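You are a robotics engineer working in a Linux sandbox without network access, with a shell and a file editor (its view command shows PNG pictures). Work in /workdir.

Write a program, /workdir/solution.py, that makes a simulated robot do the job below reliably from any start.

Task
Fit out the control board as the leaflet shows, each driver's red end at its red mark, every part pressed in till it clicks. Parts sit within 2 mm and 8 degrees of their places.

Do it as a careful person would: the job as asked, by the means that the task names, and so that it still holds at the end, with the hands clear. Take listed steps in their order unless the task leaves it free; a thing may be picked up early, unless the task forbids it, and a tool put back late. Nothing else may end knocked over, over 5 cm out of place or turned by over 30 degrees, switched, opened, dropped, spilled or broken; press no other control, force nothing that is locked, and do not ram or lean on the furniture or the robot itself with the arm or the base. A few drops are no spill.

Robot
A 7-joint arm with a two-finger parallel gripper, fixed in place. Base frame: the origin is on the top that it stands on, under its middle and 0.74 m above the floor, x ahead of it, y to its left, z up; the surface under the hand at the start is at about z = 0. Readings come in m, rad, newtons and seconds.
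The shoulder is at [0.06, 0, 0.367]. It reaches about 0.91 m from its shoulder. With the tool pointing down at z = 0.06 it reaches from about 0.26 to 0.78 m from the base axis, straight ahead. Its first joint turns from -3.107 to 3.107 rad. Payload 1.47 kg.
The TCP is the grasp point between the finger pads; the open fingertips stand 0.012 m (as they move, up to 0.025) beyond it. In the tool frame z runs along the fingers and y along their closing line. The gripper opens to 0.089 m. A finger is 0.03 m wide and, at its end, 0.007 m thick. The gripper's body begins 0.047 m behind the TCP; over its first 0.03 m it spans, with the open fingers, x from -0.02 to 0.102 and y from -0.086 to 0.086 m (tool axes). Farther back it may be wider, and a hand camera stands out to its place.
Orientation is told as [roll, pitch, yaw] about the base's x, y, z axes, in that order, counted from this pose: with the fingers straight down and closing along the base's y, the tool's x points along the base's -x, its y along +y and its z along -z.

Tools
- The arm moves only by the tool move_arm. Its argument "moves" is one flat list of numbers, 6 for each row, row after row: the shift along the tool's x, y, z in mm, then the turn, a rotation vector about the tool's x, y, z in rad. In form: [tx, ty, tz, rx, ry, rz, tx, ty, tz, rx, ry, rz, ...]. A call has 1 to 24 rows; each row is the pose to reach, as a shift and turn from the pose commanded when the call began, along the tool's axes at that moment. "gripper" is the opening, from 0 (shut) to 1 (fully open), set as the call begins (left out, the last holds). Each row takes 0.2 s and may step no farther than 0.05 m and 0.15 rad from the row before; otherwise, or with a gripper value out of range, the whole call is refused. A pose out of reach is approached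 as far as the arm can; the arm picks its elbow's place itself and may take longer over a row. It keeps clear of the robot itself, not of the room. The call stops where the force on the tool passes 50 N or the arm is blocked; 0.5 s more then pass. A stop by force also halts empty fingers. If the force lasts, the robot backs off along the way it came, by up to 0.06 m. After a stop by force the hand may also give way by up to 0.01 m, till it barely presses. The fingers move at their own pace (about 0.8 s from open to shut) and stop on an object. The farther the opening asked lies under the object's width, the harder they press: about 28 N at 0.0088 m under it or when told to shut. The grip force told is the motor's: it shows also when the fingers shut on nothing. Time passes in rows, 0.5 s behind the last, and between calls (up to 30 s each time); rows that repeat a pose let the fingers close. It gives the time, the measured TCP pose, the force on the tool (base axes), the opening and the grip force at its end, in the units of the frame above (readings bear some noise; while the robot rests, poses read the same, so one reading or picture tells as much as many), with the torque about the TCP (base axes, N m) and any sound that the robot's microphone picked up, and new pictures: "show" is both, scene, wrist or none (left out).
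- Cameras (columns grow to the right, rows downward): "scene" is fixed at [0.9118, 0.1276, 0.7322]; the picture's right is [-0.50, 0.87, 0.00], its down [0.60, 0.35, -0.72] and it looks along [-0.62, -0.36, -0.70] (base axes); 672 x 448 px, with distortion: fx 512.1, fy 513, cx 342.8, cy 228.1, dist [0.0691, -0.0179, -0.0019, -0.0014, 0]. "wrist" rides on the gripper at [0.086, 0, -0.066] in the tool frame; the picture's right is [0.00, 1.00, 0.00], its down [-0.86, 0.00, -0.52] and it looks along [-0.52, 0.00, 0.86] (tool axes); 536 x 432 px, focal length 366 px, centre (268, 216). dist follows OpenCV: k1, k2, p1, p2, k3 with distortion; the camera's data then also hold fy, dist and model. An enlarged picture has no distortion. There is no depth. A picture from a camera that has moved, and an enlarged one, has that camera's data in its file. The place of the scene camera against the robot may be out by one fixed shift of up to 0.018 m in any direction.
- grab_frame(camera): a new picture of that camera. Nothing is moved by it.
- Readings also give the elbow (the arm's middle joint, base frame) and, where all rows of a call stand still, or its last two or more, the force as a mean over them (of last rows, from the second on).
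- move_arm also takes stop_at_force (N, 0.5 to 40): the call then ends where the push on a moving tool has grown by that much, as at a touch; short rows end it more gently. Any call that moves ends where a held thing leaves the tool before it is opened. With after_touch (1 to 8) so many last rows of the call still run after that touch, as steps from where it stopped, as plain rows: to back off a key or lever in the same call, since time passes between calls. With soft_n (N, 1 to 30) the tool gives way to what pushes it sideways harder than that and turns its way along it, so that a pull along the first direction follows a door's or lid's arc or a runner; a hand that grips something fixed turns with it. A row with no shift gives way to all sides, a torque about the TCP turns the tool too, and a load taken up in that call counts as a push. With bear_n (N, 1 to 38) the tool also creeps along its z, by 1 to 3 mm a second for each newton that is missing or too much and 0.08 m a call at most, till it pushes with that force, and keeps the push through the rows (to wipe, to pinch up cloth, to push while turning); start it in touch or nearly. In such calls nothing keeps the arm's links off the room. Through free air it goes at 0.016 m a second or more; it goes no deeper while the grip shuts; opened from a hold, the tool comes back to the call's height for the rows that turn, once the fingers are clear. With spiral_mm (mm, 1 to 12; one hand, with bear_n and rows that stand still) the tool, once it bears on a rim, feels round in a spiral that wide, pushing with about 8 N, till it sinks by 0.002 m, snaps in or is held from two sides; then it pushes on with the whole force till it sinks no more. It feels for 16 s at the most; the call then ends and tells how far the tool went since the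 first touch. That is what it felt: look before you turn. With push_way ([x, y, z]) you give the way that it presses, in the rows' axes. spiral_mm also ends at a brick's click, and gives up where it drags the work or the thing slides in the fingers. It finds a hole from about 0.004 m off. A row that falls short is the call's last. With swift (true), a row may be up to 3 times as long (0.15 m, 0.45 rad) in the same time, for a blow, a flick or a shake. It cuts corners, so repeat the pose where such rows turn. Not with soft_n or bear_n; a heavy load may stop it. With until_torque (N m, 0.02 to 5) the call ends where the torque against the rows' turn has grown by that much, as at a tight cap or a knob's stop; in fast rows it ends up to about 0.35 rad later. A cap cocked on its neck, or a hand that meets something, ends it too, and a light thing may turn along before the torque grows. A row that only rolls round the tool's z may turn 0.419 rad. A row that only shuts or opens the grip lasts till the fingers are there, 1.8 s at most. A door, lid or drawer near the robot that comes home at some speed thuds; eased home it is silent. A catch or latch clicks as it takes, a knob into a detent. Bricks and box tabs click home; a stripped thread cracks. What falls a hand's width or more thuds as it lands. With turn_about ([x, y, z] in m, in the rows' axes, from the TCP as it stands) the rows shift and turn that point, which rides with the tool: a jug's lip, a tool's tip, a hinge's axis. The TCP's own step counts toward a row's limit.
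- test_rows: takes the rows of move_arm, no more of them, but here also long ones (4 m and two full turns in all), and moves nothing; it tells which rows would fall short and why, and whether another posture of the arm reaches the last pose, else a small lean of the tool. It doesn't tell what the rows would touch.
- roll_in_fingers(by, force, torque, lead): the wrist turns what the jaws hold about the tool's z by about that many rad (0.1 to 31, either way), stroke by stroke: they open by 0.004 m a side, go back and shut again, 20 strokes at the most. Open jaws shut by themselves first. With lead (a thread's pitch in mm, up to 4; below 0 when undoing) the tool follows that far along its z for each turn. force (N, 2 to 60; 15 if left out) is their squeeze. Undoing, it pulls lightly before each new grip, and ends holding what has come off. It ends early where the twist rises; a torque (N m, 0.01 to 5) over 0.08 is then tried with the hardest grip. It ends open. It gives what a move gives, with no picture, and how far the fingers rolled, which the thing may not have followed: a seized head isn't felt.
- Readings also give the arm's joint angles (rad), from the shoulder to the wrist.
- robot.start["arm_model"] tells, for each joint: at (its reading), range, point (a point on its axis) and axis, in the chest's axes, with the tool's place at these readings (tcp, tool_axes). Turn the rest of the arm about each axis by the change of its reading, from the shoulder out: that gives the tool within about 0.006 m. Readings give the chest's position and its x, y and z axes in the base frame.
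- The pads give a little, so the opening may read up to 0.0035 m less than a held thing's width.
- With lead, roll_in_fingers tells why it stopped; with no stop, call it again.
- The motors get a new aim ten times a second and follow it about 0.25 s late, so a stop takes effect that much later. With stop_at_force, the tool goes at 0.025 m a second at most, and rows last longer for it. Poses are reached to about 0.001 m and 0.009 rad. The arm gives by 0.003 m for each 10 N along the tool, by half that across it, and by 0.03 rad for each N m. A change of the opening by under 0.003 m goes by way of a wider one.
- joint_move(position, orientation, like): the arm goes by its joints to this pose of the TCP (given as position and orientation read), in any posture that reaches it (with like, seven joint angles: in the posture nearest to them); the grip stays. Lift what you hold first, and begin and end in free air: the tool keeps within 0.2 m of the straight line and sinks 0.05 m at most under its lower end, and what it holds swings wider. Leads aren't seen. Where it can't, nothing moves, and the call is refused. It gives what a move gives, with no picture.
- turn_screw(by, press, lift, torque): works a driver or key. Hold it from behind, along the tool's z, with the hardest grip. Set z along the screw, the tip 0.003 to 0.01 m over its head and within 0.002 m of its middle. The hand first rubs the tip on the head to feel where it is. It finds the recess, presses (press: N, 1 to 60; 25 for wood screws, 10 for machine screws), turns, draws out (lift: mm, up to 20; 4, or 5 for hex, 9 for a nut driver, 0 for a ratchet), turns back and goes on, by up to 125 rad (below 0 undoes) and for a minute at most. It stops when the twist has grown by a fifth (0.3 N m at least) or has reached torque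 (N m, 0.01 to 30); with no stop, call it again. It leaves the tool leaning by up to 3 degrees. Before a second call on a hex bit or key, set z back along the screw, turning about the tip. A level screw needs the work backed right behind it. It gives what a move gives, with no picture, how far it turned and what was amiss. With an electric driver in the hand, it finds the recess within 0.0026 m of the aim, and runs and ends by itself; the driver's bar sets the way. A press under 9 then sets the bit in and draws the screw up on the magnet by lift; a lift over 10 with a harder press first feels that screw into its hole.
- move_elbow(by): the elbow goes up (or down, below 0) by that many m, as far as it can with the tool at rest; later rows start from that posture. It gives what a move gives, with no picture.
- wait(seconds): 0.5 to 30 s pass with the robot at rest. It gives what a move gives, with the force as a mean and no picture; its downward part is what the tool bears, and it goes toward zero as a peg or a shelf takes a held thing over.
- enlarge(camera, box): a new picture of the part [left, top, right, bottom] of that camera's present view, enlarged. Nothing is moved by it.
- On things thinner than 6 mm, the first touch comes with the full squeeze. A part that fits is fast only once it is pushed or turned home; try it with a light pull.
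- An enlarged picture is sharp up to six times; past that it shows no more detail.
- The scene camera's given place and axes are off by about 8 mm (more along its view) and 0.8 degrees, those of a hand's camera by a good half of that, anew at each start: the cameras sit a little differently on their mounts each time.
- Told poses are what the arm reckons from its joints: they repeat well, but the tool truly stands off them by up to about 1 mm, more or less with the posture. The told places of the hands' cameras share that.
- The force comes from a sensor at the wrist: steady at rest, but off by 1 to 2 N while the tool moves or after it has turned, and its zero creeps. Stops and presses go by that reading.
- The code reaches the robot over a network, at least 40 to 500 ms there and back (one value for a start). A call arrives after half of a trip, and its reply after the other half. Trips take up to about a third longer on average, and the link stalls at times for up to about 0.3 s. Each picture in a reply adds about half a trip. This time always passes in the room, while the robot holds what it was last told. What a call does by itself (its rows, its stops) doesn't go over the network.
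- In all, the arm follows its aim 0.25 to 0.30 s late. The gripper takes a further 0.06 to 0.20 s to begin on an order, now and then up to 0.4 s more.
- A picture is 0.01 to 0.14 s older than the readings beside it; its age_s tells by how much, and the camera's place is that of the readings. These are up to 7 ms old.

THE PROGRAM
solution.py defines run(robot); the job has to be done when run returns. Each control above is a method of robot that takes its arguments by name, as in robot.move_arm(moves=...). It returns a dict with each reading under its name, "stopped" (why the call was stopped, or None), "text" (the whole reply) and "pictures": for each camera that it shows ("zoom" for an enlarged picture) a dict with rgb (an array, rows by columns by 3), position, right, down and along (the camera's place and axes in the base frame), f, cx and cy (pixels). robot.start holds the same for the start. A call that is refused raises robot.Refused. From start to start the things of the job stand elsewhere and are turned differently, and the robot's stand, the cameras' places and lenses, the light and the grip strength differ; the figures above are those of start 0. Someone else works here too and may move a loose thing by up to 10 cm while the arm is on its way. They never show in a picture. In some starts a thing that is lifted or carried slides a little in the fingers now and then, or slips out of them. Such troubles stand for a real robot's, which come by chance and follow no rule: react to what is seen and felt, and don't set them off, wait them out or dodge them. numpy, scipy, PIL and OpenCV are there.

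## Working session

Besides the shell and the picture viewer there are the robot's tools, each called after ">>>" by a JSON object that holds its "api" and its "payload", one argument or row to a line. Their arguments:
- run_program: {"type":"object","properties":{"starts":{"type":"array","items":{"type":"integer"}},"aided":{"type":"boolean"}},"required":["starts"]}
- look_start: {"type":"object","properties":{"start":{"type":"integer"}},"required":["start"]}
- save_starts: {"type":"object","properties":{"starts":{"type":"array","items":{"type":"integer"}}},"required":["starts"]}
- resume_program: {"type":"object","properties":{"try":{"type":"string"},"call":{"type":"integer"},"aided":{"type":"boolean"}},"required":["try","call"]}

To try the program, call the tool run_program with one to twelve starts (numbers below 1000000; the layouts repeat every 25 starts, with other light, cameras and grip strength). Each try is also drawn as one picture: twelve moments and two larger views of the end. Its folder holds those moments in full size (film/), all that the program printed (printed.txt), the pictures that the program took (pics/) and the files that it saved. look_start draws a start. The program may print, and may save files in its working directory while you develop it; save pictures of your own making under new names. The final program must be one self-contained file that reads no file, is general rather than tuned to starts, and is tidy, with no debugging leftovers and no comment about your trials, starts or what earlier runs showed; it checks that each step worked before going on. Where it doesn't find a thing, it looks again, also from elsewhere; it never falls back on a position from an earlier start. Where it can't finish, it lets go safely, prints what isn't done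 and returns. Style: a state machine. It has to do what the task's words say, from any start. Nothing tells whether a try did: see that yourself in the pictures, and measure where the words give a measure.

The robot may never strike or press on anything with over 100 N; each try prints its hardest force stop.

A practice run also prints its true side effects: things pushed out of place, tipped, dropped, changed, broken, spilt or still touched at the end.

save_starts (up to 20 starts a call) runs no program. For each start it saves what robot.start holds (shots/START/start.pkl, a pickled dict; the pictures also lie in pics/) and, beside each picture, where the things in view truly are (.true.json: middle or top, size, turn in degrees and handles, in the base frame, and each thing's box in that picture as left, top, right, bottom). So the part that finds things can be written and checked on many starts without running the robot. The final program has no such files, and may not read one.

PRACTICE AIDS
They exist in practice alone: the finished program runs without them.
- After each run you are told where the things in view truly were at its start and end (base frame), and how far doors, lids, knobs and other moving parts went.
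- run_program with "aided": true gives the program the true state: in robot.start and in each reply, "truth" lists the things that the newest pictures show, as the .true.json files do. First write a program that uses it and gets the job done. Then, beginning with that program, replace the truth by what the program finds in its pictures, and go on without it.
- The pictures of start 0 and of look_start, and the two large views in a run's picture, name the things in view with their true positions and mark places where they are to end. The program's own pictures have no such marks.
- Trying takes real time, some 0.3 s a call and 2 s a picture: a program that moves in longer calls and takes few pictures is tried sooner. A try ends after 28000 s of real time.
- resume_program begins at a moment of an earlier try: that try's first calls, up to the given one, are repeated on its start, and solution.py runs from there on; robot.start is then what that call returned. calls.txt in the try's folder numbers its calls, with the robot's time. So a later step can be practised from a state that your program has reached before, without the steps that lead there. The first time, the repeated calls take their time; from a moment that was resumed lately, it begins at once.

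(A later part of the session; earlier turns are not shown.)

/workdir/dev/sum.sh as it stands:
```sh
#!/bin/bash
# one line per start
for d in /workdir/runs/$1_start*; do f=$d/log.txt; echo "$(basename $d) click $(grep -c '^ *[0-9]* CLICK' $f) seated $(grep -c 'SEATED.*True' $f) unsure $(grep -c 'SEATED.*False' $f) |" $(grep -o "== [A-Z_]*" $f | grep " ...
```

>>> {"api": "run_program", "payload": {
  "starts": [90,91,92,93,94,95,97,98]
}}

```text
start 90: the program ran to its end; ended at 1040 s after 671 calls; force stops 0; side effects: none; picture: runs/035_start90/film.png
truly, at the start (base frame, m): axis driver middle [0.36, 0.157, 0.012], turned -63.0 degrees; extruder driver middle [0.319, -0.104, 0.012], turned 59.0 degrees; axis driver middle [0.361, -0.03, 0.012], turned 60.0 degrees; extruder driver middle [0.248, 0.128, 0.012], turned 174.0 degrees; axis driver middle [0.378, 0.021, 0.012], turned 148.0 degrees; firmware stick middle [0.491, 0.026, 0.027], turned -50.0 degrees; narrow terminal plug middle [0.312, -0.248, 0.01], turned 57.0 degrees; wide terminal plug middle [0.568, -0.1, 0.008], turned -179.0 degrees; narrow terminal plug middle [0.48, -0.269, 0.008], turned -154.0 degrees; blade fuse middle [0.408, -0.245, 0.002], turned 80.0 degrees; bed relay middle [0.565, -0.143, 0.015], turned -129.0 degrees; blade fuse middle [0.726, -0.464, 0.002], turned 1.0 degrees; module rack middle [0.458, 0.066, 0.008], turned -50.0 degrees; control board leaflet middle [0.678, 0.059, 0.133], turned -42.0 degrees; module rack middle [0.251, 0.003, 0.008], turned -45.0 degrees; hand wheel middle [0.219, 0.297, 0.016], turned -5.0 degrees
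truly, at the end (base frame, m): axis driver middle [0.451, -0.102, 0.025], turned -45.0 degrees; extruder driver middle [0.492, -0.143, 0.025], turned -45.0 degrees; axis driver middle [0.431, -0.081, 0.025], turned -45.0 degrees; extruder driver middle [0.513, -0.163, 0.025], turned -45.0 degrees; axis driver middle [0.472, -0.122, 0.025], turned -45.0 degrees; firmware stick middle [0.487, -0.19, 0.036], turned -45.0 degrees; narrow terminal plug middle [0.415, -0.156, 0.024], turned -45.0 degrees; wide terminal plug middle [0.388, -0.128, 0.024], turned -45.0 degrees; narrow terminal plug middle [0.439, -0.179, 0.024], turned -45.0 degrees; blade fuse middle [0.432, -0.129, 0.024], turned 135.0 degrees; bed relay middle [0.467, -0.205, 0.025], turned -46.0 degrees; blade fuse middle [0.408, -0.105, 0.024], turned -45.0 degrees; module rack middle [0.597, -0.343, 0.008], turned -45.0 degrees; module rack middle [0.668, -0.258, 0.008], turned -45.0 degrees; control board leaflet middle [0.678, 0.059, 0.133], turned -42.0 degrees
Trouble: the part is no longer between the fingers.
All parts are fitted.

start 91: the program ran to its end; ended at 1028 s after 595 calls; force stops 0; side effects: none; picture: runs/035_start91/film.png
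truly, at the start (base frame, m): axis driver middle [0.451, 0.163, 0.02], turned -136.0 degrees; extruder driver middle [0.385, 0.173, 0.01], turned -133.0 degrees; axis driver middle [0.369, 0.024, 0.007], turned -47.0 degrees; extruder driver middle [0.6, -0.057, 0.012], turned -161.0 degrees; axis driver middle [0.426, -0.021, 0.012], turned 23.0 degrees; firmware stick middle [0.455, 0.045, 0.027], turned -131.0 degrees; narrow terminal plug middle [0.016, -0.435, 0.01], turned 111.0 degrees; wide terminal plug middle [0.141, -0.14, 0.01], turned -41.0 degrees; narrow terminal plug middle [0.336, -0.142, 0.01], turned 72.0 degrees; blade fuse middle [-0.007, -0.237, 0.002], turned 17.0 degrees; bed relay middle [0.043, -0.362, 0.012], turned -122.0 degrees; blade fuse middle [0.41, -0.188, 0.002], turned 42.0 degrees; control board leaflet middle [0.454, -0.332, 0.133], turned -137.0 degrees; module rack middle [0.166, -0.315, 0.008], turned -135.0 degrees; module rack middle [0.081, -0.244, 0.008], turned -135.0 degrees
truly, at the end (base frame, m): axis driver middle [0.302, -0.118, 0.025], turned -135.0 degrees; extruder driver middle [0.281, -0.138, 0.025], turned -135.0 degrees; axis driver middle [0.322, -0.097, 0.025], turned -135.0 degrees; extruder driver middle [0.261, -0.159, 0.025], turned -135.0 degrees; axis driver middle [0.343, -0.077, 0.025], turned -135.0 degrees; firmware stick middle [0.235, -0.133, 0.036], turned -135.0 degrees; narrow terminal plug middle [0.245, -0.085, 0.024], turned -135.0 degrees; wide terminal plug middle [0.296, -0.034, 0.024], turned -135.0 degrees; narrow terminal plug middle [0.268, -0.062, 0.024], turned -135.0 degrees; blade fuse middle [0.296, -0.077, 0.024], turned -135.0 degrees; bed relay middle [0.219, -0.113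, 0.025], turned -135.0 degrees; blade fuse middle [0.32, -0.053, 0.024], turned -135.0 degrees; control board leaflet middle [0.454, -0.332, 0.133], turned -137.0 degrees; module rack middle [0.166, -0.315, 0.008], turned -135.0 degrees; module rack middle [0.081, -0.244, 0.008], turned -135.0 degrees
All parts are fitted.

start 92: the program ran to its end; ended at 784 s after 543 calls; force stops 0; side effects: none; picture: runs/035_start92/film.png
truly, at the start (base frame, m): axis driver middle [0.285, 0.0, 0.012], turned 100.0 degrees; extruder driver middle [0.4, -0.17, 0.012], turned 123.0 degrees; axis driver middle [0.424, -0.271, 0.012], turned -174.0 degrees; extruder driver middle [0.23, 0.003, 0.012], turned 108.0 degrees; axis driver middle [0.381, -0.058, 0.012], turned 164.0 degrees; firmware stick middle [0.34, -0.187, 0.027], turned -90.0 degrees; narrow terminal plug middle [0.285, -0.567, 0.01], turned 72.0 degrees; wide terminal plug middle [0.175, -0.428, 0.01], turned 146.0 degrees; narrow terminal plug middle [0.148, -0.695, 0.01], turned 65.0 degrees; blade fuse middle [0.406, -0.408, 0.002], turned 73.0 degrees; bed relay middle [0.164, -0.495, 0.012], turned -149.0 degrees; blade fuse middle [0.399, -0.45, 0.002], turned -91.0 degrees; module rack middle [0.34, -0.135, 0.008], turned -90.0 degrees; control board leaflet middle [0.571, -0.483, 0.133], turned -88.0 degrees; module rack middle [0.23, -0.125, 0.008], turned -90.0 degrees; module rack middle [0.34, -0.605, 0.008], turned -90.0 degrees
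truly, at the end (base frame, m): axis driver middle [0.297, -0.37, 0.025], turned -90.0 degrees; extruder driver middle [0.297, -0.399, 0.025], turned -90.0 degrees; axis driver middle [0.297, -0.312, 0.025], turned -90.0 degrees; extruder driver middle [0.297, -0.428, 0.025], turned -90.0 degrees; axis driver middle [0.297, -0.341, 0.025], turned -90.0 degrees; firmware stick middle [0.26, -0.428, 0.036], turned 90.0 degrees; narrow terminal plug middle [0.234, -0.354, 0.024], turned -90.0 degrees; wide terminal plug middle [0.234, -0.315, 0.024], turned -90.0 degrees; narrow terminal plug middle [0.233, -0.387, 0.024], turned -90.0 degrees; blade fuse middle [0.264, -0.346, 0.024], turned 90.0 degrees; bed relay middle [0.235, -0.425, 0.025], turned -91.0 degrees; blade fuse middle [0.264, -0.313, 0.024], turned -90.0 degrees; module rack middle [0.23, -0.615, 0.008], turned -90.0 degrees; module rack middle [0.34, -0.605, 0.008], turned -90.0 degrees; control board leaflet middle [0.571, -0.483, 0.133], turned -88.0 degrees
All parts are fitted.

start 93: the program ran to its end; ended at 1162 s after 732 calls; force stops 0; side effects: none; picture: runs/035_start93/film.png
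truly, at the start (base frame, m): axis driver middle [0.309, 0.24, 0.012], turned 98.0 degrees; extruder driver middle [0.239, -0.022, 0.012], turned 56.0 degrees; axis driver middle [0.322, 0.079, 0.012], turned -45.0 degrees; extruder driver middle [0.201, 0.285, 0.012], turned 151.0 degrees; axis driver middle [0.285, 0.161, 0.012], turned -151.0 degrees; firmware stick middle [0.424, 0.107, 0.027], turned -46.0 degrees; narrow terminal plug middle [0.546, 0.0, 0.01], turned -117.0 degrees; wide terminal plug middle [0.772, -0.227, 0.01], turned 25.0 degrees; narrow terminal plug middle [0.499, -0.148, 0.01], turned -27.0 degrees; blade fuse middle [0.545, -0.081, 0.002], turned 131.0 degrees; bed relay middle [0.499, 0.044, 0.012], turned 40.0 degrees; blade fuse middle [0.638, -0.068, 0.002], turned -143.0 degrees; control board leaflet middle [0.663, 0.114, 0.133], turned -44.0 degrees; module rack middle [0.388, 0.145, 0.008], turned -46.0 degrees; module rack middle [0.216, 0.11, 0.008], turned -45.0 degrees
truly, at the end (base frame, m): axis driver middle [0.436, -0.016, 0.025], turned -45.0 degrees; extruder driver middle [0.457, -0.037, 0.025], turned -45.0 degrees; axis driver middle [0.395, 0.025, 0.025], turned -45.0 degrees; extruder driver middle [0.477, -0.057, 0.025], turned -45.0 degrees; axis driver middle [0.416, 0.004, 0.025], turned -45.0 degrees; firmware stick middle [0.451, -0.084, 0.036], turned 136.0 degrees; narrow terminal plug middle [0.403, -0.073, 0.024], turned -45.0 degrees; wide terminal plug middle [0.353, -0.022, 0.024], turned -45.0 degrees; narrow terminal plug middle [0.38, -0.05, 0.024], turned -45.0 degrees; blade fuse middle [0.396, -0.023, 0.024], turned 135.0 degrees; bed relay middle [0.431, -0.099, 0.025], turned -44.0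 degrees; blade fuse middle [0.372, 0.001, 0.024], turned -45.0 degrees; control board leaflet middle [0.663, 0.114, 0.133], turned -44.0 degrees; module rack middle [0.562, -0.237, 0.008], turned -45.0 degrees; module rack middle [0.633, -0.152, 0.008], turned -45.0 degrees; module rack middle [0.388, 0.145, 0.008], turned -46.0 degrees
Trouble: the arm did not get through (the held thing left the tool; the commanded pose is now the measured one).
Trouble: the part has slipped out of the fingers.
Trouble: the part has slipped out of the fingers.
All parts are fitted.

start 94: the program ran to its end; ended at 1167 s after 564 calls; force stops 0; side effects: none; picture: runs/035_start94/film.png
truly, at the start (base frame, m): axis driver middle [0.127, 0.622, 0.012], turned 13.0 degrees; extruder driver middle [0.1, 0.39, 0.012], turned 24.0 degrees; axis driver middle [0.359, 0.367, 0.012], turned -30.0 degrees; extruder driver middle [0.174, 0.635, 0.012], turned 58.0 degrees; axis driver middle [0.336, 0.473, 0.012], turned -78.0 degrees; firmware stick middle [0.413, 0.495, 0.027], turned -83.0 degrees; narrow terminal plug middle [0.171, 0.224, 0.01], turned -9.0 degrees; wide terminal plug middle [0.433, 0.245, 0.01], turned -129.0 degrees; narrow terminal plug middle [0.149, 0.185, 0.01], turned -35.0 degrees; blade fuse middle [0.397, 0.204, 0.002], turned -90.0 degrees; bed relay middle [0.46, 0.016, 0.012], turned 45.0 degrees; blade fuse middle [0.289, 0.115, 0.002], turned -115.0 degrees; module rack middle [0.23, 0.575, 0.008], turned -90.0 degrees
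truly, at the end (base frame, m): axis driver middle [0.297, 0.33, 0.025], turned -90.0 degrees; extruder driver middle [0.297, 0.301, 0.025], turned -90.0 degrees; axis driver middle [0.297, 0.388, 0.025], turned -90.0 degrees; extruder driver middle [0.297, 0.272, 0.025], turned -90.0 degrees; axis driver middle [0.297, 0.359, 0.025], turned -90.0 degrees; firmware stick middle [0.26, 0.272, 0.036], turned 90.0 degrees; narrow terminal plug middle [0.234, 0.346, 0.024], turned -90.0 degrees; wide terminal plug middle [0.234, 0.385, 0.024], turned -90.0 degrees; narrow terminal plug middle [0.233, 0.313, 0.024], turned -90.0 degrees; blade fuse middle [0.264, 0.355, 0.024], turned -90.0 degrees; bed relay middle [0.235, 0.275, 0.025], turned -91.0 degrees; blade fuse middle [0.264, 0.388, 0.024], turned -90.0 degrees; module rack middle [0.23, 0.085, 0.008], turned -90.0 degrees; module rack middle [0.34, 0.095, 0.008], turned -90.0 degrees; control board leaflet middle [0.57, 0.297, 0.133], turned -92.0 degrees
All parts are fitted.

start 95: the program ran to its end; ended at 949 s after 526 calls; force stops 0; side effects: none; picture: runs/035_start95/film.png
truly, at the start (base frame, m): axis driver middle [0.414, -0.026, 0.012], turned -28.0 degrees; extruder driver middle [0.278, -0.103, 0.012], turned -110.0 degrees; axis driver middle [0.389, -0.208, 0.012], turned -121.0 degrees; extruder driver middle [0.299, 0.072, 0.012], turned -156.0 degrees; axis driver middle [0.475, -0.079, 0.012], turned 101.0 degrees; firmware stick middle [0.462, 0.01, 0.027], turned -60.0 degrees; narrow terminal plug middle [0.723, -0.207, 0.01], turned 74.0 degrees; wide terminal plug middle [0.496, -0.404, 0.01], turned -32.0 degrees; narrow terminal plug middle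 [0.622, -0.305, 0.01], turned -36.0 degrees; blade fuse middle [0.595, -0.079, 0.002], turned 27.0 degrees; bed relay middle [0.42, -0.417, 0.012], turned -112.0 degrees; blade fuse middle [0.596, -0.165, 0.002], turned 44.0 degrees; module rack middle [0.436, 0.055, 0.008], turned -60.0 degrees; control board leaflet middle [0.721, 0.011, 0.133], turned -46.0 degrees; module rack middle [0.322, -0.067, 0.008], turned -45.0 degrees; output pulley middle [0.202, 0.081, 0.007], turned -45.0 degrees
truly, at the end (base frame, m): axis driver middle [0.542, -0.193, 0.025], turned -45.0 degrees; extruder driver middle [0.563, -0.214, 0.025], turned -45.0 degrees; axis driver middle [0.522, -0.173, 0.025], turned -45.0 degrees; extruder driver middle [0.583, -0.234, 0.025], turned -45.0 degrees; axis driver middle [0.501, -0.152, 0.025], turned -45.0 degrees; firmware stick middle [0.558, -0.261, 0.036], turned 135.0 degrees; narrow terminal plug middle [0.509, -0.25, 0.024], turned -45.0 degrees; wide terminal plug middle [0.459, -0.199, 0.024], turned -45.0 degrees; narrow terminal plug middle [0.486, -0.227, 0.024], turned -45.0 degrees; blade fuse middle [0.502, -0.2, 0.024], turned 135.0 degrees; bed relay middle [0.537, -0.276, 0.025], turned -45.0 degrees; blade fuse middle [0.479, -0.176, 0.024], turned -45.0 degrees; control board leaflet middle [0.721, 0.011, 0.133], turned -46.0 degrees; module rack middle [0.322, -0.067, 0.008], turned -45.0 degrees; module rack middle [0.668, -0.414, 0.008], turned -45.0 degrees
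All parts are fitted.

start 97: the program ran to its end; ended at 875 s after 561 calls; force stops 0; side effects: none; picture: runs/035_start97/film.png
truly, at the start (base frame, m): axis driver middle [0.321, -0.097, 0.012], turned 107.0 degrees; extruder driver middle [0.279, -0.037, 0.012], turned -62.0 degrees; axis driver middle [0.514, -0.003, 0.012], turned -158.0 degrees; extruder driver middle [0.497, 0.162, 0.012], turned -88.0 degrees; axis driver middle [0.51, 0.114, 0.012], turned 139.0 degrees; firmware stick middle [0.467, 0.04, 0.027], turned -44.0 degrees; narrow terminal plug middle [0.59, -0.209, 0.018], turned -164.0 degrees; wide terminal plug middle [0.466, -0.278, 0.01], turned 12.0 degrees; narrow terminal plug middle [0.593, -0.371, 0.01], turned 141.0 degrees; blade fuse middle [0.675, -0.152, 0.002], turned 29.0 degrees; bed relay middle [0.546, -0.039, 0.012], turned -35.0 degrees; blade fuse middle [0.614, -0.087, 0.002], turned 96.0 degrees
truly, at the end (base frame, m): axis driver middle [0.522, -0.102, 0.025], turned -45.0 degrees; extruder driver middle [0.563, -0.143, 0.025], turned -45.0 degrees; axis driver middle [0.501, -0.081, 0.025], turned -45.0 degrees; extruder driver middle [0.583, -0.163, 0.025], turned -45.0 degrees; axis driver middle [0.542, -0.122, 0.025], turned -45.0 degrees; firmware stick middle [0.557, -0.19, 0.036], turned 134.0 degrees; narrow terminal plug middle [0.486, -0.156, 0.024], turned -45.0 degrees; wide terminal plug middle [0.459, -0.128, 0.024], turned -45.0 degrees; narrow terminal plug middle [0.51, -0.179, 0.024], turned -45.0 degrees; blade fuse middle [0.502, -0.129, 0.024], turned -45.0 degrees; bed relay middle [0.537, -0.205, 0.025], turned -45.0 degrees; blade fuse middle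 [0.478, -0.105, 0.024], turned -45.0 degrees; module rack middle [0.668, -0.343, 0.008], turned -45.0 degrees; control board leaflet middle [0.774, 0.028, 0.133], turned -44.0 degrees; module rack middle [0.739, -0.258, 0.008], turned -45.0 degrees
All parts are fitted.

start 98: the program ran to its end; ended at 767 s after 542 calls; force stops 0; side effects: none; picture: runs/035_start98/film.png
truly, at the start (base frame, m): axis driver middle [0.181, -0.146, 0.012], turned 70.0 degrees; extruder driver middle [0.056, -0.321, 0.012], turned 33.0 degrees; axis driver middle [0.27, -0.348, 0.012], turned 174.0 degrees; extruder driver middle [0.375, -0.139, 0.012], turned -78.0 degrees; axis driver middle [0.321, -0.267, 0.012], turned 32.0 degrees; firmware stick middle [0.245, -0.272, 0.027], turned -86.0 degrees; narrow terminal plug middle [0.274, -0.426, 0.01], turned -135.0 degrees; wide terminal plug middle [0.291, -0.479, 0.01], turned 111.0 degrees; narrow terminal plug middle [0.329, -0.568, 0.01], turned -56.0 degrees; blade fuse middle [0.25, -0.539, 0.002], turned -121.0 degrees; bed relay middle [0.321, -0.432, 0.012], turned 168.0 degrees; blade fuse middle [-0.054, -0.685, 0.002], turned -97.0 degrees; control board leaflet middle [0.464, -0.412, 0.133], turned -88.0 degrees; module rack middle [0.241, -0.22, 0.008], turned -86.0 degrees; module rack middle [0.13, -0.175, 0.008], turned -90.0 degrees; module rack middle [0.24, -0.655, 0.008], turned -90.0 degrees
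truly, at the end (base frame, m): axis driver middle [0.197, -0.42, 0.025], turned -90.0 degrees; extruder driver middle [0.197, -0.449, 0.025], turned -90.0 degrees; axis driver middle [0.197, -0.362, 0.025], turned -90.0 degrees; extruder driver middle [0.197, -0.478, 0.025], turned -90.0 degrees; axis driver middle [0.197, -0.391, 0.025], turned -90.0 degrees; firmware stick middle [0.16, -0.478, 0.036], turned -89.0 degrees; narrow terminal plug middle [0.134, -0.404, 0.024], turned -90.0 degrees; wide terminal plug middle [0.134, -0.365, 0.024], turned -89.0 degrees; narrow terminal plug middle [0.133, -0.437, 0.024], turned -90.0 degrees; blade fuse middle [0.164, -0.397, 0.024], turned -90.0 degrees; bed relay middle [0.135, -0.475, 0.025], turned -90.0 degrees; blade fuse middle [0.164, -0.363, 0.024], turned -90.0 degrees; module rack middle [0.13, -0.665, 0.008], turned -90.0 degrees; module rack middle [0.24, -0.655, 0.008], turned -90.0 degrees; control board leaflet middle [0.464, -0.412, 0.133], turned -88.0 degrees
Trouble: the part is no longer between the fingers.
All parts are fitted.
```

```bash
cd /workdir; dev/sum.sh 035; for d in runs/035_start*; do grep -o "MB [0-9/]*" $d/log.txt | tail -1; done | tr '\n' ' '; echo; grep -n "PRINT\|== \(RAKE\|PLUCK\|LAY_DOWN\|SEARCH\|LOOK_FOR\|FEEL\)" runs/035_start93/log.txt | cut -c1-150; grep -h "CLICK" runs/035_start*/log.txt | awk '{print $NF}' | sort | uniq -c
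```

```text
035_start90 click 12 seated 12 unsure 0 | lay_down:1 look_for_it:1 pluck:1 rake:1 recover:1 replan:3 bad 0 exc 0 thud 0
035_start91 click 12 seated 12 unsure 0 | replan:1 bad 0 exc 0 thud 0
035_start92 click 12 seated 12 unsure 0 | replan:2 bad 0 exc 0 thud 0
035_start93 click 12 seated 12 unsure 0 | look_for_it:3 recover:3 replan:3 bad 0 exc 0 thud 0
035_start94 click 12 seated 12 unsure 0 | replan:2 bad 0 exc 0 thud 0
035_start95 click 12 seated 12 unsure 0 | rake:1 replan:4 bad 0 exc 0 thud 0
035_start97 click 12 seated 12 unsure 0 | replan:2 bad 0 exc 0 thud 0
035_start98 click 12 seated 12 unsure 0 | recover:1 replan:1 bad 0 exc 0 thud 0
MB 249/309 MB 234/305 MB 257/316 MB 271/353 MB 259/316 MB 263/307 MB 248/302 MB 251/311 
196:  559 PRINT Trouble: the arm did not get through (the held thing left the tool; the commanded pose is now the measured one).
198:  560 == LOOK_FOR_IT E0 t344 
510: 1100 PRINT Trouble: the part has slipped out of the fingers.
512: 1101 == LOOK_FOR_IT 24 V IN t864 
544: 1185 PRINT Trouble: the part has slipped out of the fingers.
546: 1185 == LOOK_FOR_IT 24 V IN t952 
677: 1379 PRINT All parts are fitted.
     96 0
```

>>> {"api": "run_program", "payload": {
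  "starts": [99,100,101,102,103,104,105,106]
}}

```text
start 99: the program ran to its end; ended at 941 s after 587 calls; force stops 0; side effects: none; picture: runs/036_start99/film.png
truly, at the start (base frame, m): axis driver middle [0.511, 0.412, 0.012], turned 132.0 degrees; extruder driver middle [0.653, 0.283, 0.012], turned 120.0 degrees; axis driver middle [0.393, 0.319, 0.012], turned 74.0 degrees; extruder driver middle [0.713, 0.303, 0.012], turned 164.0 degrees; axis driver middle [0.661, 0.196, 0.012], turned 75.0 degrees; firmware stick middle [0.69, 0.097, 0.027], turned -119.0 degrees; narrow terminal plug middle [0.21, 0.106, 0.01], turned 50.0 degrees; wide terminal plug middle [0.32, 0.065, 0.007], turned -83.0 degrees; narrow terminal plug middle [0.301, -0.032, 0.01], turned 176.0 degrees; blade fuse middle [0.465, -0.022, 0.002], turned -22.0 degrees; bed relay middle [0.561, 0.172, 0.012], turned -76.0 degrees; blade fuse middle [0.281, 0.159, 0.002], turned 135.0 degrees; control board leaflet middle [0.537, -0.162, 0.133], turned -129.0 degrees; module rack middle [0.308, -0.102, 0.008], turned -135.0 degrees; module rack middle [0.223, -0.032, 0.008], turned -135.0 degrees
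truly, at the end (base frame, m): axis driver middle [0.443, 0.094, 0.025], turned -135.0 degrees; extruder driver middle [0.402, 0.053, 0.025], turned -135.0 degrees; axis driver middle [0.464, 0.115, 0.025], turned -135.0 degrees; extruder driver middle [0.423, 0.074, 0.025], turned -135.0 degrees; axis driver middle [0.484, 0.135, 0.025], turned -135.0 degrees; firmware stick middle [0.376, 0.079, 0.036], turned 46.0 degrees; narrow terminal plug middle [0.41, 0.15, 0.024], turned -135.0 degrees; wide terminal plug middle [0.437, 0.178, 0.024], turned -135.0 degrees; narrow terminal plug middle [0.386, 0.127, 0.024], turned -135.0 degrees; blade fuse middle [0.437, 0.135, 0.024], turned -135.0 degrees; bed relay middle [0.361, 0.099, 0.025], turned -135.0 degrees; blade fuse middle [0.461, 0.159, 0.024], turned -135.0 degrees; control board leaflet middle [0.537, -0.162, 0.133], turned -129.0 degrees; module rack middle [0.223, -0.032, 0.008], turned -135.0 degrees; module rack middle [0.308, -0.102, 0.008], turned -135.0 degrees
Trouble: the part is no longer between the fingers.
All parts are fitted.

start 100: the program ran to its end; ended at 1093 s after 715 calls; force stops 0; side effects: none; picture: runs/036_start100/film.png
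truly, at the start (base frame, m): axis driver middle [0.606, -0.075, 0.02], turned -150.0 degrees; extruder driver middle [0.475, -0.245, 0.012], turned -141.0 degrees; axis driver middle [0.434, -0.238, 0.007], turned -180.0 degrees; extruder driver middle [0.643, -0.296, 0.012], turned 54.0 degrees; axis driver middle [0.421, -0.397, 0.012], turned -165.0 degrees; firmware stick middle [0.482, -0.343, 0.027], turned 178.0 degrees; narrow terminal plug middle [0.149, -0.411, 0.01], turned -42.0 degrees; wide terminal plug middle [-0.013, -0.175, 0.01], turned -4.0 degrees; narrow terminal plug middle [-0.044, -0.357, 0.01], turned 16.0 degrees; blade fuse middle [0.195, -0.423, 0.002], turned 57.0 degrees; bed relay middle [0.151, -0.068, 0.012], turned -105.0 degrees; blade fuse middle [0.295, -0.416, 0.002], turned 15.0 degrees; module rack middle [0.085, -0.23, 0.008], turned 180.0 degrees; module rack middle [0.095, -0.34, 0.008], turned 180.0 degrees; control board leaflet middle [0.267, -0.561, 0.133], turned -179.0 degrees; module rack middle [0.534, -0.345, 0.008], turned 178.0 degrees
truly, at the end (base frame, m): axis driver middle [0.33, -0.297, 0.025], turned -180.0 degrees; extruder driver middle [0.301, -0.297, 0.025], turned 180.0 degrees; axis driver middle [0.388, -0.297, 0.025], turned -180.0 degrees; extruder driver middle [0.272, -0.297, 0.025], turned -180.0 degrees; axis driver middle [0.359, -0.297, 0.025], turned -180.0 degrees; firmware stick middle [0.272, -0.26, 0.036], turned 0.0 degrees; narrow terminal plug middle [0.346, -0.234, 0.024], turned -180.0 degrees; wide terminal plug middle [0.385, -0.234, 0.024], turned 180.0 degrees; narrow terminal plug middle [0.313, -0.234, 0.024], turned 180.0 degrees; blade fuse middle [0.355, -0.264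, 0.024], turned 180.0 degrees; bed relay middle [0.275, -0.235, 0.025], turned -180.0 degrees; blade fuse middle [0.388, -0.264, 0.024], turned 180.0 degrees; control board leaflet middle [0.267, -0.561, 0.133], turned -179.0 degrees; module rack middle [0.085, -0.23, 0.008], turned 180.0 degrees; module rack middle [0.095, -0.34, 0.008], turned 180.0 degrees
Trouble: the arm did not get through (the held thing left the tool; the commanded pose is now the measured one).
Trouble: the arm did not get through (the held thing left the tool; the commanded pose is now the measured one).
Trouble: the part has slipped out of the fingers.
All parts are fitted.

start 101: the program ran to its end; ended at 936 s after 539 calls; force stops 0; side effects: none; picture: runs/036_start101/film.png
truly, at the start (base frame, m): axis driver middle [0.116, 0.39, 0.012], turned 113.0 degrees; extruder driver middle [0.161, 0.275, 0.012], turned -88.0 degrees; axis driver middle [0.347, 0.219, 0.012], turned -26.0 degrees; extruder driver middle [0.287, 0.325, 0.012], turned -148.0 degrees; axis driver middle [0.224, 0.296, 0.02], turned -46.0 degrees; firmware stick middle [0.26, 0.258, 0.027], turned -46.0 degrees; narrow terminal plug middle [0.294, -0.093, 0.01], turned -119.0 degrees; wide terminal plug middle [0.34, -0.067, 0.01], turned 80.0 degrees; narrow terminal plug middle [0.633, -0.072, 0.01], turned -16.0 degrees; blade fuse middle [0.648, -0.122, 0.002], turned -155.0 degrees; bed relay middle [0.449, 0.042, 0.012], turned -94.0 degrees; blade fuse middle [0.572, 0.058, 0.002], turned 65.0 degrees; control board leaflet middle [0.477, 0.329, 0.133], turned -43.0 degrees; module rack middle [0.224, 0.296, 0.008], turned -46.0 degrees; module rack middle [0.11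, 0.216, 0.008], turned -45.0 degrees; hand wheel middle [0.078, 0.509, 0.016], turned -5.0 degrees
truly, at the end (base frame, m): axis driver middle [0.33, 0.09, 0.025], turned -45.0 degrees; extruder driver middle [0.371, 0.049, 0.025], turned -45.0 degrees; axis driver middle [0.289, 0.131, 0.025], turned -45.0 degrees; extruder driver middle [0.351, 0.069, 0.025], turned -45.0 degrees; axis driver middle [0.31, 0.11, 0.025], turned -45.0 degrees; firmware stick middle [0.345, 0.022, 0.036], turned 136.0 degrees; narrow terminal plug middle [0.274, 0.056, 0.024], turned -45.0 degrees; wide terminal plug middle [0.246, 0.084, 0.024], turned -45.0 degrees; narrow terminal plug middle [0.297, 0.033, 0.024], turned -45.0 degrees; blade fuse middle [0.29, 0.083, 0.024], turned -45.0 degrees; bed relay middle [0.325, 0.007, 0.025], turned -45.0 degrees; blade fuse middle [0.266, 0.108, 0.024], turned -45.0 degrees; module rack middle [0.527, -0.046, 0.008], turned -45.0 degrees; module rack middle [0.456, -0.131, 0.008], turned -45.0 degrees; control board leaflet middle [0.477, 0.329, 0.133], turned -43.0 degrees
All parts are fitted.

start 102: the program ran to its end; ended at 1340 s after 726 calls; force stops 0; side effects: none; picture: runs/036_start102/film.png
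truly, at the start (base frame, m): axis driver middle [0.284, -0.049, 0.012], turned -29.0 degrees; extruder driver middle [0.215, -0.222, 0.012], turned 120.0 degrees; axis driver middle [0.276, -0.152, 0.012], turned 129.0 degrees; extruder driver middle [0.299, 0.118, 0.012], turned -145.0 degrees; axis driver middle [0.253, 0.045, 0.012], turned -65.0 degrees; firmware stick middle [0.414, -0.03, 0.027], turned -27.0 degrees; narrow terminal plug middle [0.754, -0.289, 0.01], turned 160.0 degrees; wide terminal plug middle [0.426, -0.438, 0.008], turned -107.0 degrees; narrow terminal plug middle [0.538, -0.095, 0.01], turned -95.0 degrees; blade fuse middle [0.498, -0.304, 0.002], turned -111.0 degrees; bed relay middle [0.348, -0.283, 0.012], turned 125.0 degrees; blade fuse middle [0.495, -0.265, 0.009], turned 50.0 degrees; module rack middle [0.368, -0.006, 0.008], turned -27.0 degrees; control board leaflet middle [0.678, -0.011, 0.133], turned -46.0 degrees; module rack middle [0.633, -0.294, 0.008], turned -45.0 degrees; module rack middle [0.216, -0.032, 0.008], turned -45.0 degrees
truly, at the end (base frame, m): axis driver middle [0.416, -0.137, 0.025], turned -45.0 degrees; extruder driver middle [0.457, -0.178, 0.025], turned -45.0 degrees; axis driver middle [0.395, -0.117, 0.025], turned -46.0 degrees; extruder driver middle [0.477, -0.199, 0.025], turned -45.0 degrees; axis driver middle [0.436, -0.158, 0.025], turned -45.0 degrees; firmware stick middle [0.451, -0.225, 0.036], turned 135.0 degrees; narrow terminal plug middle [0.403, -0.215, 0.024], turned -45.0 degrees; wide terminal plug middle [0.353, -0.164, 0.024], turned -44.0 degrees; narrow terminal plug middle [0.38, -0.191, 0.024], turned -45.0 degrees; blade fuse middle [0.396, -0.164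, 0.024], turned -45.0 degrees; bed relay middle [0.431, -0.241, 0.025], turned -45.0 degrees; blade fuse middle [0.372, -0.141, 0.024], turned -45.0 degrees; module rack middle [0.445, -0.407, 0.008], turned -10.0 degrees; module rack middle [0.633, -0.294, 0.008], turned -45.0 degrees; control board leaflet middle [0.678, -0.011, 0.133], turned -46.0 degrees; module rack middle [0.368, -0.006, 0.008], turned -27.0 degrees
Trouble: the arm did not get through (the held thing left the tool; the commanded pose is now the measured one).
Trouble: the part has slipped out of the fingers.
All parts are fitted.

start 103: the program ran to its end; ended at 927 s after 575 calls; force stops 0; side effects: none; picture: runs/036_start103/film.png
truly, at the start (base frame, m): axis driver middle [0.277, 0.585, 0.012], turned 168.0 degrees; extruder driver middle [0.17, 0.327, 0.012], turned 16.0 degrees; axis driver middle [0.313, 0.37, 0.012], turned 64.0 degrees; extruder driver middle [0.488, 0.524, 0.012], turned -80.0 degrees; axis driver middle [0.422, 0.361, 0.012], turned 164.0 degrees; firmware stick middle [0.37, 0.371, 0.027], turned -94.0 degrees; narrow terminal plug middle [0.331, -0.133, 0.01], turned 80.0 degrees; wide terminal plug middle [0.439, 0.046, 0.01], turned 44.0 degrees; narrow terminal plug middle [0.422, 0.292, 0.01], turned 71.0 degrees; blade fuse middle [0.232, 0.324, 0.008], turned -166.0 degrees; bed relay middle [0.407, 0.151, 0.012], turned -93.0 degrees; blade fuse middle [0.24, -0.138, 0.002], turned 33.0 degrees; module rack middle [0.23, 0.475, 0.008], turned -90.0 degrees; module rack middle [0.373, 0.423, 0.008], turned -94.0 degrees; output pulley middle [0.25, 0.665, 0.007], turned -90.0 degrees; double gear middle [0.32,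 0.725, 0.012], turned -90.0 degrees
truly, at the end (base frame, m): axis driver middle [0.297, 0.23, 0.025], turned -90.0 degrees; extruder driver middle [0.297, 0.201, 0.025], turned -90.0 degrees; axis driver middle [0.297, 0.288, 0.025], turned -90.0 degrees; extruder driver middle [0.297, 0.172, 0.025], turned -90.0 degrees; axis driver middle [0.297, 0.259, 0.025], turned -90.0 degrees; firmware stick middle [0.26, 0.172, 0.036], turned -90.0 degrees; narrow terminal plug middle [0.234, 0.213, 0.024], turned -90.0 degrees; wide terminal plug middle [0.234, 0.285, 0.024], turned -90.0 degrees; narrow terminal plug middle [0.233, 0.246, 0.024], turned -90.0 degrees; blade fuse middle [0.264, 0.254, 0.024], turned -90.0 degrees; bed relay middle [0.235, 0.175, 0.025], turned -90.0 degrees; blade fuse middle [0.264, 0.288, 0.024], turned -90.0 degrees; control board leaflet middle [0.57, 0.22, 0.133], turned -90.0 degrees; module rack middle [0.373, 0.423, 0.008], turned -94.0 degrees; module rack middle [0.34, -0.005, 0.008], turned -90.0 degrees; module rack middle [0.23, -0.015, 0.008], turned -90.0 degrees
All parts are fitted.

start 104: the program ran to its end; ended at 1008 s after 578 calls; force stops 0; side effects: none; picture: runs/036_start104/film.png
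truly, at the start (base frame, m): axis driver middle [0.419, 0.396, 0.012], turned -138.0 degrees; extruder driver middle [0.517, 0.32, 0.012], turned 6.0 degrees; axis driver middle [0.406, 0.259, 0.012], turned 106.0 degrees; extruder driver middle [0.74, 0.345, 0.012], turned -170.0 degrees; axis driver middle [0.459, 0.269, 0.012], turned -72.0 degrees; firmware stick middle [0.567, 0.156, 0.027], turned -147.0 degrees; wide terminal plug middle [0.314, 0.047, 0.008], turned 94.0 degrees; narrow terminal plug middle [0.497, 0.042, 0.01], turned -177.0 degrees; blade fuse middle [0.31, 0.112, 0.002], turned 177.0 degrees; blade fuse middle [0.38, -0.212, 0.002], turned -89.0 degrees; control board leaflet middle [0.647, -0.031, 0.133], turned -128.0 degrees; module rack middle [0.308, -0.102, 0.008], turned -135.0 degrees; module rack middle [0.223, -0.032, 0.008], turned -135.0 degrees; module rack middle [0.61, 0.185, 0.008], turned -147.0 degrees
truly, at the end (base frame, m): axis driver middle [0.443, 0.094, 0.025], turned -135.0 degrees; extruder driver middle [0.423, 0.074, 0.025], turned -135.0 degrees; axis driver middle [0.464, 0.115, 0.025], turned -135.0 degrees; extruder driver middle [0.402, 0.053, 0.025], turned -135.0 degrees; axis driver middle [0.484, 0.135, 0.025], turned -135.0 degrees; firmware stick middle [0.376, 0.079, 0.036], turned 45.0 degrees; narrow terminal plug middle [0.386, 0.127, 0.024], turned -135.0 degrees; wide terminal plug middle [0.437, 0.178, 0.024], turned -135.0 degrees; narrow terminal plug middle [0.41, 0.15, 0.024], turned -135.0 degrees; blade fuse middle [0.437, 0.135, 0.024], turned -135.0 degrees; bed relay middle [0.361, 0.099, 0.025], turned -135.0 degrees; blade fuse middle [0.461, 0.159, 0.024], turned -135.0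 degrees; control board leaflet middle [0.647, -0.031, 0.133], turned -128.0 degrees; module rack middle [0.223, -0.032, 0.008], turned -135.0 degrees; module rack middle [0.308, -0.102, 0.008], turned -135.0 degrees
Trouble: the fingers did not close on the part.
All parts are fitted.

start 105: the program ran to its end; ended at 1659 s after 865 calls; force stops 0; side effects: none; picture: runs/036_start105/film.png
truly, at the start (base frame, m): axis driver middle [0.23, -0.128, 0.012], turned 88.0 degrees; extruder driver middle [0.124, -0.196, 0.012], turned 95.0 degrees; axis driver middle [0.204, -0.313, 0.013], turned -113.0 degrees; extruder driver middle [0.412, -0.221, 0.012], turned -89.0 degrees; axis driver middle [0.37, -0.255, 0.012], turned 179.0 degrees; firmware stick middle [0.29, -0.287, 0.027], turned -90.0 degrees; narrow terminal plug middle [0.06, -0.568, 0.01], turned -137.0 degrees; wide terminal plug middle [0.231, -0.77, 0.01], turned 49.0 degrees; narrow terminal plug middle [0.148, -0.505, 0.01], turned 117.0 degrees; blade fuse middle [0.004, -0.57, 0.002], turned 161.0 degrees; bed relay middle [0.24, -0.655, 0.012], turned -61.0 degrees; blade fuse middle [0.105, -0.447, 0.002], turned -130.0 degrees; control board leaflet middle [0.496, -0.515, 0.133], turned -96.0 degrees; module rack middle [0.29, -0.235, 0.008], turned -90.0 degrees; module rack middle [0.18, -0.225, 0.008], turned -90.0 degrees; module rack middle [0.29, -0.705, 0.008], turned -90.0 degrees
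truly, at the end (base frame, m): axis driver middle [0.247, -0.47, 0.025], turned -90.0 degrees; extruder driver middle [0.096, -0.106, 0.012], turned 96.0 degrees; axis driver middle [0.247, -0.412, 0.025], turned -90.0 degrees; extruder driver middle [0.247, -0.499, 0.025], turned -90.0 degrees; axis driver middle [0.247, -0.441, 0.025], turned -90.0 degrees; firmware stick middle [0.21, -0.528, 0.036], turned -90.0 degrees; narrow terminal plug middle [0.184, -0.487, 0.026], turned -90.0 degrees; wide terminal plug middle [0.184, -0.415, 0.024], turned -90.0 degrees; narrow terminal plug middle [0.184, -0.454, 0.024], turned -90.0 degrees; blade fuse middle [0.214, -0.447, 0.024], turned -90.0 degrees; bed relay middle [0.185, -0.525, 0.025], turned -90.0 degrees; blade fuse middle [0.214, -0.413, 0.024], turned -90.0 degrees; control board leaflet middle [0.496, -0.515, 0.133], turned -96.0 degrees; module rack middle [0.18, -0.715, 0.008], turned -90.0 degrees; module rack middle [0.29, -0.705, 0.008], turned -90.0 degrees
Trouble: the part is no longer between the fingers.
Trouble: the part is no longer between the fingers.
Trouble: the part is no longer between the fingers.
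Trouble: the part is no longer between the fingers.
Trouble: the part is no longer between the fingers.
Trouble: the part is no longer between the fingers.
Trouble: the part is no longer between the fingers.
Trouble: the part is no longer between the fingers.
Trouble: the part is no longer between the fingers.
Trouble: the part is no longer between the fingers.
Trouble: the part is no longer between the fingers.
Trouble: the part is no longer between the fingers.
Trouble: the part is no longer between the fingers.
Trouble: the part is no longer between the fingers.
Trouble: the part is no longer between the fingers.
Trouble: the part is no longer between the fingers.
Trouble: the part is no longer between the fingers.
Trouble: the part is no longer between the fingers.
Trouble: the part is no longer between the fingers.
Trouble: the part is no longer between the fingers.
Trouble: the part is no longer between the fingers.
Trouble: the part is no longer between the fingers.
Trouble: the part is no longer between the fingers.
Trouble: the part is no longer between the fingers.
Trouble: the part is no longer between the fingers.
Trouble: the part is no longer between the fingers.
Trouble: the part is no longer between the fingers.
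Trouble: the part is no longer between the fingers.
Trouble: the part is no longer between the fingers.
Not done: E1.

start 106: the program ran to its end; ended at 1127 s after 604 calls; force stops 0; side effects: none; picture: runs/036_start106/film.png
truly, at the start (base frame, m): axis driver middle [0.491, 0.323, 0.012], turned 137.0 degrees; extruder driver middle [0.547, 0.227, 0.012], turned -14.0 degrees; axis driver middle [0.491, 0.134, 0.012], turned 106.0 degrees; extruder driver middle [0.72, 0.175, 0.012], turned 33.0 degrees; axis driver middle [0.528, 0.097, 0.012], turned 46.0 degrees; firmware stick middle [0.565, 0.149, 0.027], turned -136.0 degrees; narrow terminal plug middle [0.255, 0.08, 0.007], turned -29.0 degrees; wide terminal plug middle [0.187, -0.156, 0.01], turned -156.0 degrees; narrow terminal plug middle [0.398, -0.052, 0.01], turned -44.0 degrees; blade fuse middle [0.257, -0.325, 0.002], turned -144.0 degrees; bed relay middle [0.137, -0.28, 0.012], turned 68.0 degrees; blade fuse middle [0.175, 0.096, 0.002], turned -142.0 degrees; control board leaflet middle [0.534, -0.183, 0.133], turned -130.0 degrees; module rack middle [0.237, -0.173, 0.008], turned -135.0 degrees
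truly, at the end (base frame, m): axis driver middle [0.373, 0.023, 0.025], turned -135.0 degrees; extruder driver middle [0.352, 0.003, 0.025], turned -135.0 degrees; axis driver middle [0.414, 0.065, 0.025], turned -135.0 degrees; extruder driver middle [0.332, -0.018, 0.025], turned -135.0 degrees; axis driver middle [0.393, 0.044, 0.025], turned -135.0 degrees; firmware stick middle [0.306, 0.009, 0.036], turned -134.0 degrees; narrow terminal plug middle [0.339, 0.08, 0.024], turned -135.0 degrees; wide terminal plug middle [0.367, 0.107, 0.024], turned -135.0 degrees; narrow terminal plug middle [0.316, 0.056, 0.024], turned -135.0 degrees; blade fuse middle [0.367, 0.064, 0.024], turned -135.0 degrees; bed relay middle [0.29, 0.028, 0.025], turned -135.0 degrees; blade fuse middle [0.391, 0.088, 0.024], turned -135.0 degrees; control board leaflet middle [0.534, -0.183, 0.133], turned -130.0 degrees; module rack middle [0.237, -0.173, 0.008], turned -135.0 degrees
All parts are fitted.
```

```bash
cd /workdir; wc -l src/*.py; cat runs/036_start105/printed.txt | head -150
```

```text
   215 src/10_geometry.py
   242 src/20_models.py
   361 src/30_vision.py
   162 src/40_arm.py
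   153 src/50_world.py
   422 src/60_sight.py
   362 src/70_plan.py
   491 src/80_job.py
  2408 total
Trouble: the part is no longer between the fingers.
Trouble: the part is no longer between the fingers.
Trouble: the part is no longer between the fingers.
Trouble: the part is no longer between the fingers.
Trouble: the part is no longer between the fingers.
Trouble: the part is no longer between the fingers.
Trouble: the part is no longer between the fingers.
Trouble: the part is no longer between the fingers.
Trouble: the part is no longer between the fingers.
Trouble: the part is no longer between the fingers.
Trouble: the part is no longer between the fingers.
Trouble: the part is no longer between the fingers.
Trouble: the part is no longer between the fingers.
Trouble: the part is no longer between the fingers.
Trouble: the part is no longer between the fingers.
Trouble: the part is no longer between the fingers.
Trouble: the part is no longer between the fingers.
Trouble: the part is no longer between the fingers.
Trouble: the part is no longer between the fingers.
Trouble: the part is no longer between the fingers.
Trouble: the part is no longer between the fingers.
Trouble: the part is no longer between the fingers.
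Trouble: the part is no longer between the fingers.
Trouble: the part is no longer between the fingers.
Trouble: the part is no longer between the fingers.
Trouble: the part is no longer between the fingers.
Trouble: the part is no longer between the fingers.
Trouble: the part is no longer between the fingers.
Trouble: the part is no longer between the fingers.
Not done: E1.
```

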